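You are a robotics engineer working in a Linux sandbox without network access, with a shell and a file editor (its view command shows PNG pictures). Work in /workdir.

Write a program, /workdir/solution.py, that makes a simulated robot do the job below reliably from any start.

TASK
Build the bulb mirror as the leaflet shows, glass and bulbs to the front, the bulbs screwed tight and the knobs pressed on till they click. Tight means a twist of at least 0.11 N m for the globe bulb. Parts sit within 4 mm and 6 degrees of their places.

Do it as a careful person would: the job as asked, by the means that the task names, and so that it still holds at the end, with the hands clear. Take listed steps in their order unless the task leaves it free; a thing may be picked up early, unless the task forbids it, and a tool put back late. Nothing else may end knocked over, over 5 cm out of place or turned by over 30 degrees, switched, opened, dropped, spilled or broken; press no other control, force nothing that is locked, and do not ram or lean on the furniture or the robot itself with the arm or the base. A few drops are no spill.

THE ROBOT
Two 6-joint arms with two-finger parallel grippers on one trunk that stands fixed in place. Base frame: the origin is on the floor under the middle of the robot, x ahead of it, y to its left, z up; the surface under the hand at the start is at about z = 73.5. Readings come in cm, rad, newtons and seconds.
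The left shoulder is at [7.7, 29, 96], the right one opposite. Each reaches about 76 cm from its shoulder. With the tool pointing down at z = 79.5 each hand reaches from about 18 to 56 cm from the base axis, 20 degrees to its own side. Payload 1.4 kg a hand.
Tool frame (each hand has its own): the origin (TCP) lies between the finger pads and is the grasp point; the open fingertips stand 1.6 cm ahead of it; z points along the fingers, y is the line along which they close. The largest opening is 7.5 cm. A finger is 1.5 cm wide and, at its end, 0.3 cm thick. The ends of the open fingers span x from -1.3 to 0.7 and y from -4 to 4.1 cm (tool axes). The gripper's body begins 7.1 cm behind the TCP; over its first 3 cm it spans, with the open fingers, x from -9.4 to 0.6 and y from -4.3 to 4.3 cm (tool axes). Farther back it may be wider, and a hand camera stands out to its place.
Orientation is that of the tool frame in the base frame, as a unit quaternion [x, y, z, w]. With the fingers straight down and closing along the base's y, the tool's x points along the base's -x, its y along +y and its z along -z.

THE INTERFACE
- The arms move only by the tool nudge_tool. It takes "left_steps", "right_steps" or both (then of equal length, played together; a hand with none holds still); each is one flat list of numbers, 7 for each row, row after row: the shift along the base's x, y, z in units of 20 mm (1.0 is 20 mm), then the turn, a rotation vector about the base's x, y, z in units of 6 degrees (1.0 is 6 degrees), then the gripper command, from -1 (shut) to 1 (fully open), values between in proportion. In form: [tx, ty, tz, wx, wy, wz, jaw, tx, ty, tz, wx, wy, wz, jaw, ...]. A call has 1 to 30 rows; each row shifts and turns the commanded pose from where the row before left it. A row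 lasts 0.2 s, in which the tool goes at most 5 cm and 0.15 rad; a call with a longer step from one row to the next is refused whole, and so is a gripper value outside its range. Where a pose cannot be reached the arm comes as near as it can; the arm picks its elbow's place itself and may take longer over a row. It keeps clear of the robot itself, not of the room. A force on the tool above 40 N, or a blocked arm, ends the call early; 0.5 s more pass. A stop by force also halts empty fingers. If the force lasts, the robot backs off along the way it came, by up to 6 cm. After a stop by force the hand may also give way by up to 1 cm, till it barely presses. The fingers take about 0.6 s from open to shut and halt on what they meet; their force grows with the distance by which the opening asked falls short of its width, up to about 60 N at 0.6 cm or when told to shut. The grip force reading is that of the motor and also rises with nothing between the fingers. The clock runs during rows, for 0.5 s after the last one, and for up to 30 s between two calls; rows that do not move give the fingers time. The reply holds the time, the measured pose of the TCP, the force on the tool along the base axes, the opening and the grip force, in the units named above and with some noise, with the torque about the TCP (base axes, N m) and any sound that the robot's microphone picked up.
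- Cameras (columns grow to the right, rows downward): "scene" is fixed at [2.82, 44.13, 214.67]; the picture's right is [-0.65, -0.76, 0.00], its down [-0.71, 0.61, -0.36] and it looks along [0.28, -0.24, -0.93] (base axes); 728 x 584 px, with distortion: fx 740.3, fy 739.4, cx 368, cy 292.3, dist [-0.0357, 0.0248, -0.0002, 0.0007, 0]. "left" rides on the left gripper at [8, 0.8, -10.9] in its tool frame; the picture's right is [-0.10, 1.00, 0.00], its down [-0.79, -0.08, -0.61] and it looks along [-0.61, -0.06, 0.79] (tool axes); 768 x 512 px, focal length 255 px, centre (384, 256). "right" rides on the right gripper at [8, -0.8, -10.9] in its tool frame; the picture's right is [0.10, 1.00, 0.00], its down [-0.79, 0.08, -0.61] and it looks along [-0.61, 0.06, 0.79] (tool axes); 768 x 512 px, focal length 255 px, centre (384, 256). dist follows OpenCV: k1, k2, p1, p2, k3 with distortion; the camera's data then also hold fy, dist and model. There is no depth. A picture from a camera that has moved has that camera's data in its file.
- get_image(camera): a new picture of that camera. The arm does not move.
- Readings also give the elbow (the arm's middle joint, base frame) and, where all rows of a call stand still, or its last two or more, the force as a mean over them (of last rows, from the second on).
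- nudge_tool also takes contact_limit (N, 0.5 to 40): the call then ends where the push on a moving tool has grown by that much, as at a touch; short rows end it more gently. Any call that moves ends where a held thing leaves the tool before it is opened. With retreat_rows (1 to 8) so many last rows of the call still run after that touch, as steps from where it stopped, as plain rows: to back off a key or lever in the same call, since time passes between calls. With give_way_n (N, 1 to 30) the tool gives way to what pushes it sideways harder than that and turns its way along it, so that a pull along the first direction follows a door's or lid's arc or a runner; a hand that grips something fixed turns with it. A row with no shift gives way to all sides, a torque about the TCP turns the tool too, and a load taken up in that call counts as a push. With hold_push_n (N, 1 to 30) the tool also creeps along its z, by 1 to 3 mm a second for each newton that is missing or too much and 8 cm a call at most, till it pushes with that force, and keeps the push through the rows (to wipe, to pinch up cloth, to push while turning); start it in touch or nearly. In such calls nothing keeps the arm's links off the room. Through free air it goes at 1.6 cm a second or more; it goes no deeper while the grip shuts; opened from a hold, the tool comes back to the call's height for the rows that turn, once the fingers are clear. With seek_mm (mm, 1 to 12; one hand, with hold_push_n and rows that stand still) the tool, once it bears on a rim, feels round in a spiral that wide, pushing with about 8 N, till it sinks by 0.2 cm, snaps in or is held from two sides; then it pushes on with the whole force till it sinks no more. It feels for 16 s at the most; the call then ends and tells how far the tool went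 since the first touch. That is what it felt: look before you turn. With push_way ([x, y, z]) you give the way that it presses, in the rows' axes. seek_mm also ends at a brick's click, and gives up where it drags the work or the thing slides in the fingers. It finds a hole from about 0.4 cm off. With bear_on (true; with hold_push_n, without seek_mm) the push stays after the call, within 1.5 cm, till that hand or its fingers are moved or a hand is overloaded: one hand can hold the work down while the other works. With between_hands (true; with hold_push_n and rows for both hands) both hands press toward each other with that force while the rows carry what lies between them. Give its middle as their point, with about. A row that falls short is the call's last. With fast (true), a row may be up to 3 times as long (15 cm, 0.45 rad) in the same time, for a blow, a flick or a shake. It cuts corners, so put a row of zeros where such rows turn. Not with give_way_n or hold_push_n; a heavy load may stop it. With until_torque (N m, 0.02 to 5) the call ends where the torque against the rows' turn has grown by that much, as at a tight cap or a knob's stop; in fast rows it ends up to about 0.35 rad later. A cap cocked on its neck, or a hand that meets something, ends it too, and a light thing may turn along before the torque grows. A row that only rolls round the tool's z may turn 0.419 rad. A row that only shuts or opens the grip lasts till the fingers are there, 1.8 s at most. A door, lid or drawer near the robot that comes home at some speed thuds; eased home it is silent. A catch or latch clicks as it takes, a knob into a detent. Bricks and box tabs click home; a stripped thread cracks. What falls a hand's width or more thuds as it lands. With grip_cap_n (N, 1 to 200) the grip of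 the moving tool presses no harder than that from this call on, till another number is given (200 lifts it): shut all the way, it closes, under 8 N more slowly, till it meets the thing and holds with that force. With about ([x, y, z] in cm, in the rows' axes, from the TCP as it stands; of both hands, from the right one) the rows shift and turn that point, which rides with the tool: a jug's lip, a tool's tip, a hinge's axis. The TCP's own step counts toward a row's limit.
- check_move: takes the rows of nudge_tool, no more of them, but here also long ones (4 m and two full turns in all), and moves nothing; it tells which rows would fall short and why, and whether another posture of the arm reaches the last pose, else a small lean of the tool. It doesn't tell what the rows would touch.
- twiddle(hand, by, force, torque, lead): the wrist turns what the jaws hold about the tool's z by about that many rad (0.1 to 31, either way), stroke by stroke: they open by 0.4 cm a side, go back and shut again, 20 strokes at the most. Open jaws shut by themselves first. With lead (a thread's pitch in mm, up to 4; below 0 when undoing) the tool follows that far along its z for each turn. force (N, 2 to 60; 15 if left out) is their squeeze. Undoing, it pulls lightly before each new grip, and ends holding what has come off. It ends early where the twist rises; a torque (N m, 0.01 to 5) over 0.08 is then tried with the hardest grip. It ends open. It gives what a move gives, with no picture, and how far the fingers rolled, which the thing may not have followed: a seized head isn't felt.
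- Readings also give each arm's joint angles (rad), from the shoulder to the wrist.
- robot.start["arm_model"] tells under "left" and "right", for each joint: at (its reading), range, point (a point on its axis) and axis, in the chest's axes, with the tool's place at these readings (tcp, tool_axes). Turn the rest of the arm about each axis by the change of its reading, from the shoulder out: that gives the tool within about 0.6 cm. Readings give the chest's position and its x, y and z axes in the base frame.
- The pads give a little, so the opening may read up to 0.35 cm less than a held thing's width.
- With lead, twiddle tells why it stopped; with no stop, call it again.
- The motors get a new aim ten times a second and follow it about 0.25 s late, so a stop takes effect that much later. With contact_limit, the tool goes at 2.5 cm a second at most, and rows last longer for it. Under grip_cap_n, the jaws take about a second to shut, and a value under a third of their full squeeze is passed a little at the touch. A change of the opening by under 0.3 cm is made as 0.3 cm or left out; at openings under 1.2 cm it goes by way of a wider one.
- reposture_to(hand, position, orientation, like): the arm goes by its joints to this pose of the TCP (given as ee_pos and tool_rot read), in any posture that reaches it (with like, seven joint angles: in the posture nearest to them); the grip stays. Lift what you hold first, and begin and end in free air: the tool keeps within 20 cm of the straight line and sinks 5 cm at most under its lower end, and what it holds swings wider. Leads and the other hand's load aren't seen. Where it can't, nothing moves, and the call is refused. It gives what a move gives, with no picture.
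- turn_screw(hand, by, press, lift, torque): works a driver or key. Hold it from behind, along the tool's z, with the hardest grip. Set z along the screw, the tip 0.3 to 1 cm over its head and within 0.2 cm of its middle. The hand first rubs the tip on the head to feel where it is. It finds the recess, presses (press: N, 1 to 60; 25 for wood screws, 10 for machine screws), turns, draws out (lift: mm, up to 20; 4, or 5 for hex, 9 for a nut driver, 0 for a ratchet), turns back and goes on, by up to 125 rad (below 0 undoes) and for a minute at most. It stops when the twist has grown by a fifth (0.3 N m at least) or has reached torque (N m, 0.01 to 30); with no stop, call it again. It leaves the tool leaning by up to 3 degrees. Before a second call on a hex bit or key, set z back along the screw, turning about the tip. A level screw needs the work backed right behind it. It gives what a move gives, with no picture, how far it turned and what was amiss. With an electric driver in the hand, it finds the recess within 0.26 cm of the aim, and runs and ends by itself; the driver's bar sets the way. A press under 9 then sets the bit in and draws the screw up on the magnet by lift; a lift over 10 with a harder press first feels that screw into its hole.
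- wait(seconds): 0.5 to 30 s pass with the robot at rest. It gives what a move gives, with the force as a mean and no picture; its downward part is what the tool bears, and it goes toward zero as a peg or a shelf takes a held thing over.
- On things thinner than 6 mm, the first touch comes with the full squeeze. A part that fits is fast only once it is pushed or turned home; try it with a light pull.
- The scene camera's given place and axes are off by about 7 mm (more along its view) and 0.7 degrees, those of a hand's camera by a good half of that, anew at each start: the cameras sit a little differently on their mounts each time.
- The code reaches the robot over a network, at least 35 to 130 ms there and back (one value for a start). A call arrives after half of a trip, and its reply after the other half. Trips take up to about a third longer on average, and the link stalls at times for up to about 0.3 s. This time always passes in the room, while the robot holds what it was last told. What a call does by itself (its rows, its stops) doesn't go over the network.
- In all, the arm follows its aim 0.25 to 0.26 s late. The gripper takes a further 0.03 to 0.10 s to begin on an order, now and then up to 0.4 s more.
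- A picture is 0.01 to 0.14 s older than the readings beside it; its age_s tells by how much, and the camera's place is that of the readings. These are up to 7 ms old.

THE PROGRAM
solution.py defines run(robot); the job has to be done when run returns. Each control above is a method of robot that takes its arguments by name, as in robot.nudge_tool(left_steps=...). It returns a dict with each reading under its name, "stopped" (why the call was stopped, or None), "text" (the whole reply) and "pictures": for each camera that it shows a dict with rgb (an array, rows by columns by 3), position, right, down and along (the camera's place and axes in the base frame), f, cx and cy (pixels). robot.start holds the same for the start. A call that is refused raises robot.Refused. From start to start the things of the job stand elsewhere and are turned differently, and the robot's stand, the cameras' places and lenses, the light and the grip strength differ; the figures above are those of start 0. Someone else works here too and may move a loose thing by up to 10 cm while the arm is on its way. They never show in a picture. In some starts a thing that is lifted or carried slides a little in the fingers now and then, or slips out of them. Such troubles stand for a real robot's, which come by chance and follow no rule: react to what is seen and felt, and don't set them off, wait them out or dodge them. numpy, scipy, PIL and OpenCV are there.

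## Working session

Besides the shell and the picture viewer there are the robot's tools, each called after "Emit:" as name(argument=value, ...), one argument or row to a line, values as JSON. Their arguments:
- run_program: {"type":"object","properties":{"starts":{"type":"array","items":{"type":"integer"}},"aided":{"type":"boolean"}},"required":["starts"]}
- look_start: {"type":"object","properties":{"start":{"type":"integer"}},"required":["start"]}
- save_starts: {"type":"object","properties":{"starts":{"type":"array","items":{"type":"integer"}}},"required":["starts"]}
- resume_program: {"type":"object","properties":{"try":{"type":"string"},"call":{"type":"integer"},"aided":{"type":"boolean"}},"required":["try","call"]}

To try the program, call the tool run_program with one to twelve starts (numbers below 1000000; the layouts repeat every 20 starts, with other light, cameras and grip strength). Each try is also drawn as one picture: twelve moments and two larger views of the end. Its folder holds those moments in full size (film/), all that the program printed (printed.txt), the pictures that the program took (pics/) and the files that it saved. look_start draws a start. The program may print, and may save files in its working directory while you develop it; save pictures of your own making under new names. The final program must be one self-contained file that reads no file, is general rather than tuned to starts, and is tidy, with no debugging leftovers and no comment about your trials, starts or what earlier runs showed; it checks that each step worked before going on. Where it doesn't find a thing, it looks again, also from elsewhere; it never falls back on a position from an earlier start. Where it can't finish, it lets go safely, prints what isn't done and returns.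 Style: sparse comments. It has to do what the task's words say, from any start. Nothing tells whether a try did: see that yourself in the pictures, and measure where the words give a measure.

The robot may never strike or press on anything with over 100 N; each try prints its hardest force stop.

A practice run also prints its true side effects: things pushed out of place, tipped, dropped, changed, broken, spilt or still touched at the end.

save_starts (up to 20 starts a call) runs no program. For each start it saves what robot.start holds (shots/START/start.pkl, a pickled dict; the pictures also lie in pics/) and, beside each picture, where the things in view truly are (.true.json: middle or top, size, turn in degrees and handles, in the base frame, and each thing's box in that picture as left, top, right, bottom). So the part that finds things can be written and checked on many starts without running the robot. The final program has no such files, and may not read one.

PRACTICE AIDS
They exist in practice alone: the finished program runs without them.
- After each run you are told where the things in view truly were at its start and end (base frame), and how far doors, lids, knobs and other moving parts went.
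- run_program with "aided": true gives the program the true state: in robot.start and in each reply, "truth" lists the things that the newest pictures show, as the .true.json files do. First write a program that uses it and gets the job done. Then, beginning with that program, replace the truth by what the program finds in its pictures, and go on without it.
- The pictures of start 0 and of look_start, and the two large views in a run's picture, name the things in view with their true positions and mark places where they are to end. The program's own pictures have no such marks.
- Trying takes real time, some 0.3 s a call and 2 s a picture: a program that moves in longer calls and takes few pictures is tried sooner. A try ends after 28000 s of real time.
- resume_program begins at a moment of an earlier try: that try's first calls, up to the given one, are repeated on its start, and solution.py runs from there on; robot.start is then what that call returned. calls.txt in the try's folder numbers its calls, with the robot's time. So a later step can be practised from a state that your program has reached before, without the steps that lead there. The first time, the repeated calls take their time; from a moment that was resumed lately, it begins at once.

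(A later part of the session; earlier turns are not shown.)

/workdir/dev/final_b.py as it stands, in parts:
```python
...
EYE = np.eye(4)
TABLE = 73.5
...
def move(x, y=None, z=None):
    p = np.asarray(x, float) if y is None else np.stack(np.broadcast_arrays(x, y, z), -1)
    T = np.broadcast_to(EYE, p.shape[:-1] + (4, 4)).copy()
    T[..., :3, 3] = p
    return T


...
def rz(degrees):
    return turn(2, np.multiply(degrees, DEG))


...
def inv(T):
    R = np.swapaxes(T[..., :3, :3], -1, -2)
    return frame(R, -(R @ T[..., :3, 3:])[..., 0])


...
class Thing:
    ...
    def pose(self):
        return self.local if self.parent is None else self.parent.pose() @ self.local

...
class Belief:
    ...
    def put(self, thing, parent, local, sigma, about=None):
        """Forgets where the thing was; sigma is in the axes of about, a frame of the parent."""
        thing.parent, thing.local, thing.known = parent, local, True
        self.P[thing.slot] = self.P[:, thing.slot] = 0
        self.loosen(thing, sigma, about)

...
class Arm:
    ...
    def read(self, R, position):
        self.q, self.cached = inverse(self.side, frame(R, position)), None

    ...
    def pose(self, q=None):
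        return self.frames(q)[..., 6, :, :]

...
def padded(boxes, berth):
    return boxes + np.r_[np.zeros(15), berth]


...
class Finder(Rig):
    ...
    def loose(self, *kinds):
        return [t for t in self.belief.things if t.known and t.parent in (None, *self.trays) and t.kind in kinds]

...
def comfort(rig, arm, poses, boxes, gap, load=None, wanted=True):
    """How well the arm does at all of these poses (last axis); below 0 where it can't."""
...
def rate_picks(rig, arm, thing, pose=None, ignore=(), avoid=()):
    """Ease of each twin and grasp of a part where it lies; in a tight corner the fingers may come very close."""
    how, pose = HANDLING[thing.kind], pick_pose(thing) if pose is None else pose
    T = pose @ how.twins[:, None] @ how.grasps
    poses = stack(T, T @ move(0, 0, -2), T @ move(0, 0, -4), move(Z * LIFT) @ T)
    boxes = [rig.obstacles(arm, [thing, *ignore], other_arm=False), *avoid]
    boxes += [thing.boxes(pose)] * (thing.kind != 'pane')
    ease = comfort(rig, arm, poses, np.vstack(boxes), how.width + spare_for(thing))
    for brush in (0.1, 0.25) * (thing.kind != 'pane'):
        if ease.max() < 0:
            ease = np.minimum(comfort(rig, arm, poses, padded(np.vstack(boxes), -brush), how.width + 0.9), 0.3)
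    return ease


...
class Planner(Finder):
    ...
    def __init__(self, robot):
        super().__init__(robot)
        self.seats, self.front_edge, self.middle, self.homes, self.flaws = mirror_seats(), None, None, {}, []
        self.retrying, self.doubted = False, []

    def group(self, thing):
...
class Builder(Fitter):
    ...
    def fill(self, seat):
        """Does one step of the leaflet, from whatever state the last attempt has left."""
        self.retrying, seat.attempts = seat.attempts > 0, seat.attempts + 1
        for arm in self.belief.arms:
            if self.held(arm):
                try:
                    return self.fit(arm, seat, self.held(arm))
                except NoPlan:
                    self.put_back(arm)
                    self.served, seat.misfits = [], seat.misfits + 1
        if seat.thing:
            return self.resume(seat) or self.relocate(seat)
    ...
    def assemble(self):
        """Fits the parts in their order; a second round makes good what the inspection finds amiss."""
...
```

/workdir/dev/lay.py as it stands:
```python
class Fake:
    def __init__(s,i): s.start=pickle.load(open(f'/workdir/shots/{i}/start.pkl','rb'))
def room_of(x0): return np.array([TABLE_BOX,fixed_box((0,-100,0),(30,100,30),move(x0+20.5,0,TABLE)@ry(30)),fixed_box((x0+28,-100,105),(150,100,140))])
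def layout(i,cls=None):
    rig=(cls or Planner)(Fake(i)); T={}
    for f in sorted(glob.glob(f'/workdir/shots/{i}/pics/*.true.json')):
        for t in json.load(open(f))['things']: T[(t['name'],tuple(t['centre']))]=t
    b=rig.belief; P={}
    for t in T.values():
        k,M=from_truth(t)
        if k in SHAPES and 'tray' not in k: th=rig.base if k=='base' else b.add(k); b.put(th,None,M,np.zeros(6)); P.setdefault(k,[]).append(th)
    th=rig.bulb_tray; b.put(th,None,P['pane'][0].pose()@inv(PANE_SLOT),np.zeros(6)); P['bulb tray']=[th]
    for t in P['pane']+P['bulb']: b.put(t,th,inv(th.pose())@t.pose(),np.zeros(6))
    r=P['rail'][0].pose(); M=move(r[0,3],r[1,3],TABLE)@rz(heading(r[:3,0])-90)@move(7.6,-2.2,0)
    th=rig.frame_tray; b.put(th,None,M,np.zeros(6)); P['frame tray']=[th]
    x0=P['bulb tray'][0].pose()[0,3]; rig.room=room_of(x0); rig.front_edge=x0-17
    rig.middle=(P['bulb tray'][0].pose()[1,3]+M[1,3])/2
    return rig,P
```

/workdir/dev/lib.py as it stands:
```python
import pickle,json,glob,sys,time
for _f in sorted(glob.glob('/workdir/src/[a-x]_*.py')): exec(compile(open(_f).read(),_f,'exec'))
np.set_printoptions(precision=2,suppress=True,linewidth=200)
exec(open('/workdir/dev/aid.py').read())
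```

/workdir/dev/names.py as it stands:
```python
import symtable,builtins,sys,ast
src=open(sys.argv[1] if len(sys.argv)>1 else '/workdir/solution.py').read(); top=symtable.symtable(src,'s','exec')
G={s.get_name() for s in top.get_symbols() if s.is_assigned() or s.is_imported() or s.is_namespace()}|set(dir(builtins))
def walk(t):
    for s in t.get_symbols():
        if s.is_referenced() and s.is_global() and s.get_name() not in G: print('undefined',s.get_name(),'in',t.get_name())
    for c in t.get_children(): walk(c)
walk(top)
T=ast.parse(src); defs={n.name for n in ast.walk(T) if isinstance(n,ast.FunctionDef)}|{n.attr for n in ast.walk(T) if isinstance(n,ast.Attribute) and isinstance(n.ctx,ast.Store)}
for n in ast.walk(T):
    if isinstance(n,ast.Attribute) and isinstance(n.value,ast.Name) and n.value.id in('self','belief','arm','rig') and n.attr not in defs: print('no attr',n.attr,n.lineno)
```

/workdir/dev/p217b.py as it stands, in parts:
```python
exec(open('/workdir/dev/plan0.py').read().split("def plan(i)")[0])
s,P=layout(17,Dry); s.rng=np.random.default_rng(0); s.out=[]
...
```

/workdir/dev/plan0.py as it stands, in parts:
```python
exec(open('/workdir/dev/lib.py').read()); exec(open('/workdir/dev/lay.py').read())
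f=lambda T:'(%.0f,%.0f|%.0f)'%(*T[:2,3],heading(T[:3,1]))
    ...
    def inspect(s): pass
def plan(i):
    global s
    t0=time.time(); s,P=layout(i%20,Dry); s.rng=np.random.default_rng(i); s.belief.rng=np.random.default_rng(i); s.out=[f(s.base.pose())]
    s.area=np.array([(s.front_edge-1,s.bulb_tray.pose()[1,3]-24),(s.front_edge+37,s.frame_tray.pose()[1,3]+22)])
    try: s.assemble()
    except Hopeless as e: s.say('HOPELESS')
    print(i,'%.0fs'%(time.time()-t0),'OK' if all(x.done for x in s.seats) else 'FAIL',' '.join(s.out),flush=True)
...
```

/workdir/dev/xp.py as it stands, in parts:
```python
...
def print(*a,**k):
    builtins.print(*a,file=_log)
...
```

```bash
cd /workdir && python - <<'EOF'
s=open('dev/final_b.py').read()
def sub(a,b):
    global s
    assert s.count(a)==1,a; s=s.replace(a,b)
sub("""        if ease.max() < 0:
            ease = np.minimum(comfort(rig, arm, poses, padded(np.vstack(boxes), -brush), how.width + 0.9), 0.3)
""","""        if ease.max() < 0 or rig.stuck:
            tight = comfort(rig, arm, poses, padded(np.vstack(boxes), -brush), how.width + 0.9)
            ease = np.where(ease >= 0, ease, np.minimum(tight, 0.3))
""")
sub("        self.retrying, self.doubted = False, []\n","        self.retrying, self.stuck, self.doubted = False, False, []\n")
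sub("        self.retrying, seat.attempts = seat.attempts > 0, seat.attempts + 1\n",
    "        self.retrying, self.stuck, seat.attempts = seat.attempts > 0, seat.attempts > 3, seat.attempts + 1\n")
open('dev/final_c.py','w').write(s)
p=open('dev/plan0.py').read().split("def plan(i)")[0].replace("exec(open('/workdir/dev/lay.py').read())","exec(open(sys.argv[1]).read()); exec(open('/workdir/dev/lay.py').read())")
p+='''
def dry(i,bad):
    t0=time.time(); s,P=layout(i,Dry); s.rng=np.random.default_rng(i); s.belief.rng=np.random.default_rng(i); s.out=[]
    s.area=np.array([(s.front_edge-1,s.bulb_tray.pose()[1,3]-24),(s.front_edge+37,s.frame_tray.pose()[1,3]+22)])
    if bad:
        s.base.local=move(38.9,0.4,TABLE)@rz(-101); a,t=sorted(s.loose('post'),key=lambda t:-t.pose()[1,3])
        s.belief.put(a,s.base,s.seats[0].local,np.zeros(6)); s.seats[0].thing=a; s.seats[0].done=True
        Pp=t.parent.pose() if t.parent else EYE; c=move((t.pose()@move(0,0,11.5))[:3,3])
        t.local=inv(Pp)@move(0,-0.04,0)@c@rz(0.6)@inv(c)@t.pose()
    s.assemble()
    print(i,'%.0fs'%(time.time()-t0),'OK' if all(x.done for x in s.seats) else 'FAIL',[x.attempts for x in s.seats],' '.join(s.out),flush=True)
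dry(17,True); dry(3,False)
'''
open('dev/p217c.py','w').write(p)
EOF
(timeout 60 python dev/p217c.py dev/final_b.py > /tmp/o1.txt 2>&1 & timeout 60 python dev/p217c.py dev/final_c.py > /tmp/o2.txt 2>&1; wait); echo old; tail -5 /tmp/o1.txt | cut -c1-400; echo new; tail -5 /tmp/o2.txt | cut -c1-400; diff dev/final_b.py dev/final_c.py; grep -n "rate_picks(" dev/final_c.py; grep -n "^class .*(\(Rig\|Finder\|Planner\|Hands\|Fitter\))\|^class Rig\|\.stuck" dev/final_c.py; awk 'length>120' dev/final_c.py | wc -l
```

```text
old
17 27s FAIL [0, 9, 0, 0, 0, 0, 0, 0, 0, 0, 0, 0, 0, 0] 
3 21s OK [1, 1, 1, 1, 1, 1, 1, 1, 1, 1, 1, 1, 1, 1] relay dl24/24 poL poL hand paL pl10(43,1|16) pl11(49,1|-1) raL fiR fiL knL relay knR buR105 buR105 buR150 buR105 buR150 buR150
new
17 28s OK [0, 5, 1, 1, 1, 1, 1, 1, 1, 1, 1, 1, 1, 1] poL paR pl14(48,0|-3) raL fiR fiL knL relay knR buR105 buR105 buR150 buR105 buR150 buR150
3 20s OK [1, 1, 1, 1, 1, 1, 1, 1, 1, 1, 1, 1, 1, 1] relay dl24/24 poL poL hand paL pl10(43,1|16) pl11(49,1|-1) raL fiR fiL knL relay knR buR105 buR105 buR150 buR105 buR150 buR150
1612,1613c1612,1614
<         if ease.max() < 0:
<             ease = np.minimum(comfort(rig, arm, poses, padded(np.vstack(boxes), -brush), how.width + 0.9), 0.3)
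---
>         if ease.max() < 0 or rig.stuck:
>             tight = comfort(rig, arm, poses, padded(np.vstack(boxes), -brush), how.width + 0.9)
>             ease = np.where(ease >= 0, ease, np.minimum(tight, 0.3))
1663c1664
<         self.retrying, self.doubted = False, []
---
>         self.retrying, self.stuck, self.doubted = False, False, []
2927c2928
<         self.retrying, seat.attempts = seat.attempts > 0, seat.attempts + 1
---
>         self.retrying, self.stuck, seat.attempts = seat.attempts > 0, seat.attempts > 3, seat.attempts + 1
1603:def rate_picks(rig, arm, thing, pose=None, ignore=(), avoid=()):
1717:        ease = {arm: rate_picks(self, arm, thing, ignore=ignore).max(0) for arm in self.belief.arms}
1953:            there = rate_picks(self, arm, thing, move(spot), avoid=avoid[-1:])
2178:        self.belief.respin(thing, HANDLING[thing.kind].twins[rate_picks(self, arm, thing)[:, index].argmax()])
2207:        i, j, meeting = self.plan_handover(thing, arm, merit, rate_picks(self, giver, thing).max(0) - how.costs)
2233:        carries = rate_picks(self, arm, thing).max(0) - HANDLING[thing.kind].costs
2241:            ease = rate_picks(self, arm, thing).max(0)
2888:            later = max(rate_picks(self, arm, thing, None, self.mirror(), swept[-1:]).max() for arm in self.belief.arms)
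2891:                for arm in sorted(self.free_arms(), key=lambda a: (costs - rate_picks(self, a, thing)).min()):
962:class Rig:
1309:class Finder(Rig):
1612:        if ease.max() < 0 or rig.stuck:
1658:class Planner(Finder):
1664:        self.retrying, self.stuck, self.doubted = False, False, []
2001:class Hands(Planner):
2413:class Fitter(Hands):
2738:class Builder(Fitter):
2928:        self.retrying, self.stuck, seat.attempts = seat.attempts > 0, seat.attempts > 3, seat.attempts + 1
0
```

```bash
cd /workdir && cp dev/final_c.py solution.py && cmp solution.py dev/final_c.py && timeout 20 python -c "import solution; print('imports, run:', callable(solution.run))" && timeout 10 python dev/names.py solution.py; grep -c "open(\|pickle\|truth" solution.py
```

```text
imports, run: True
0
```

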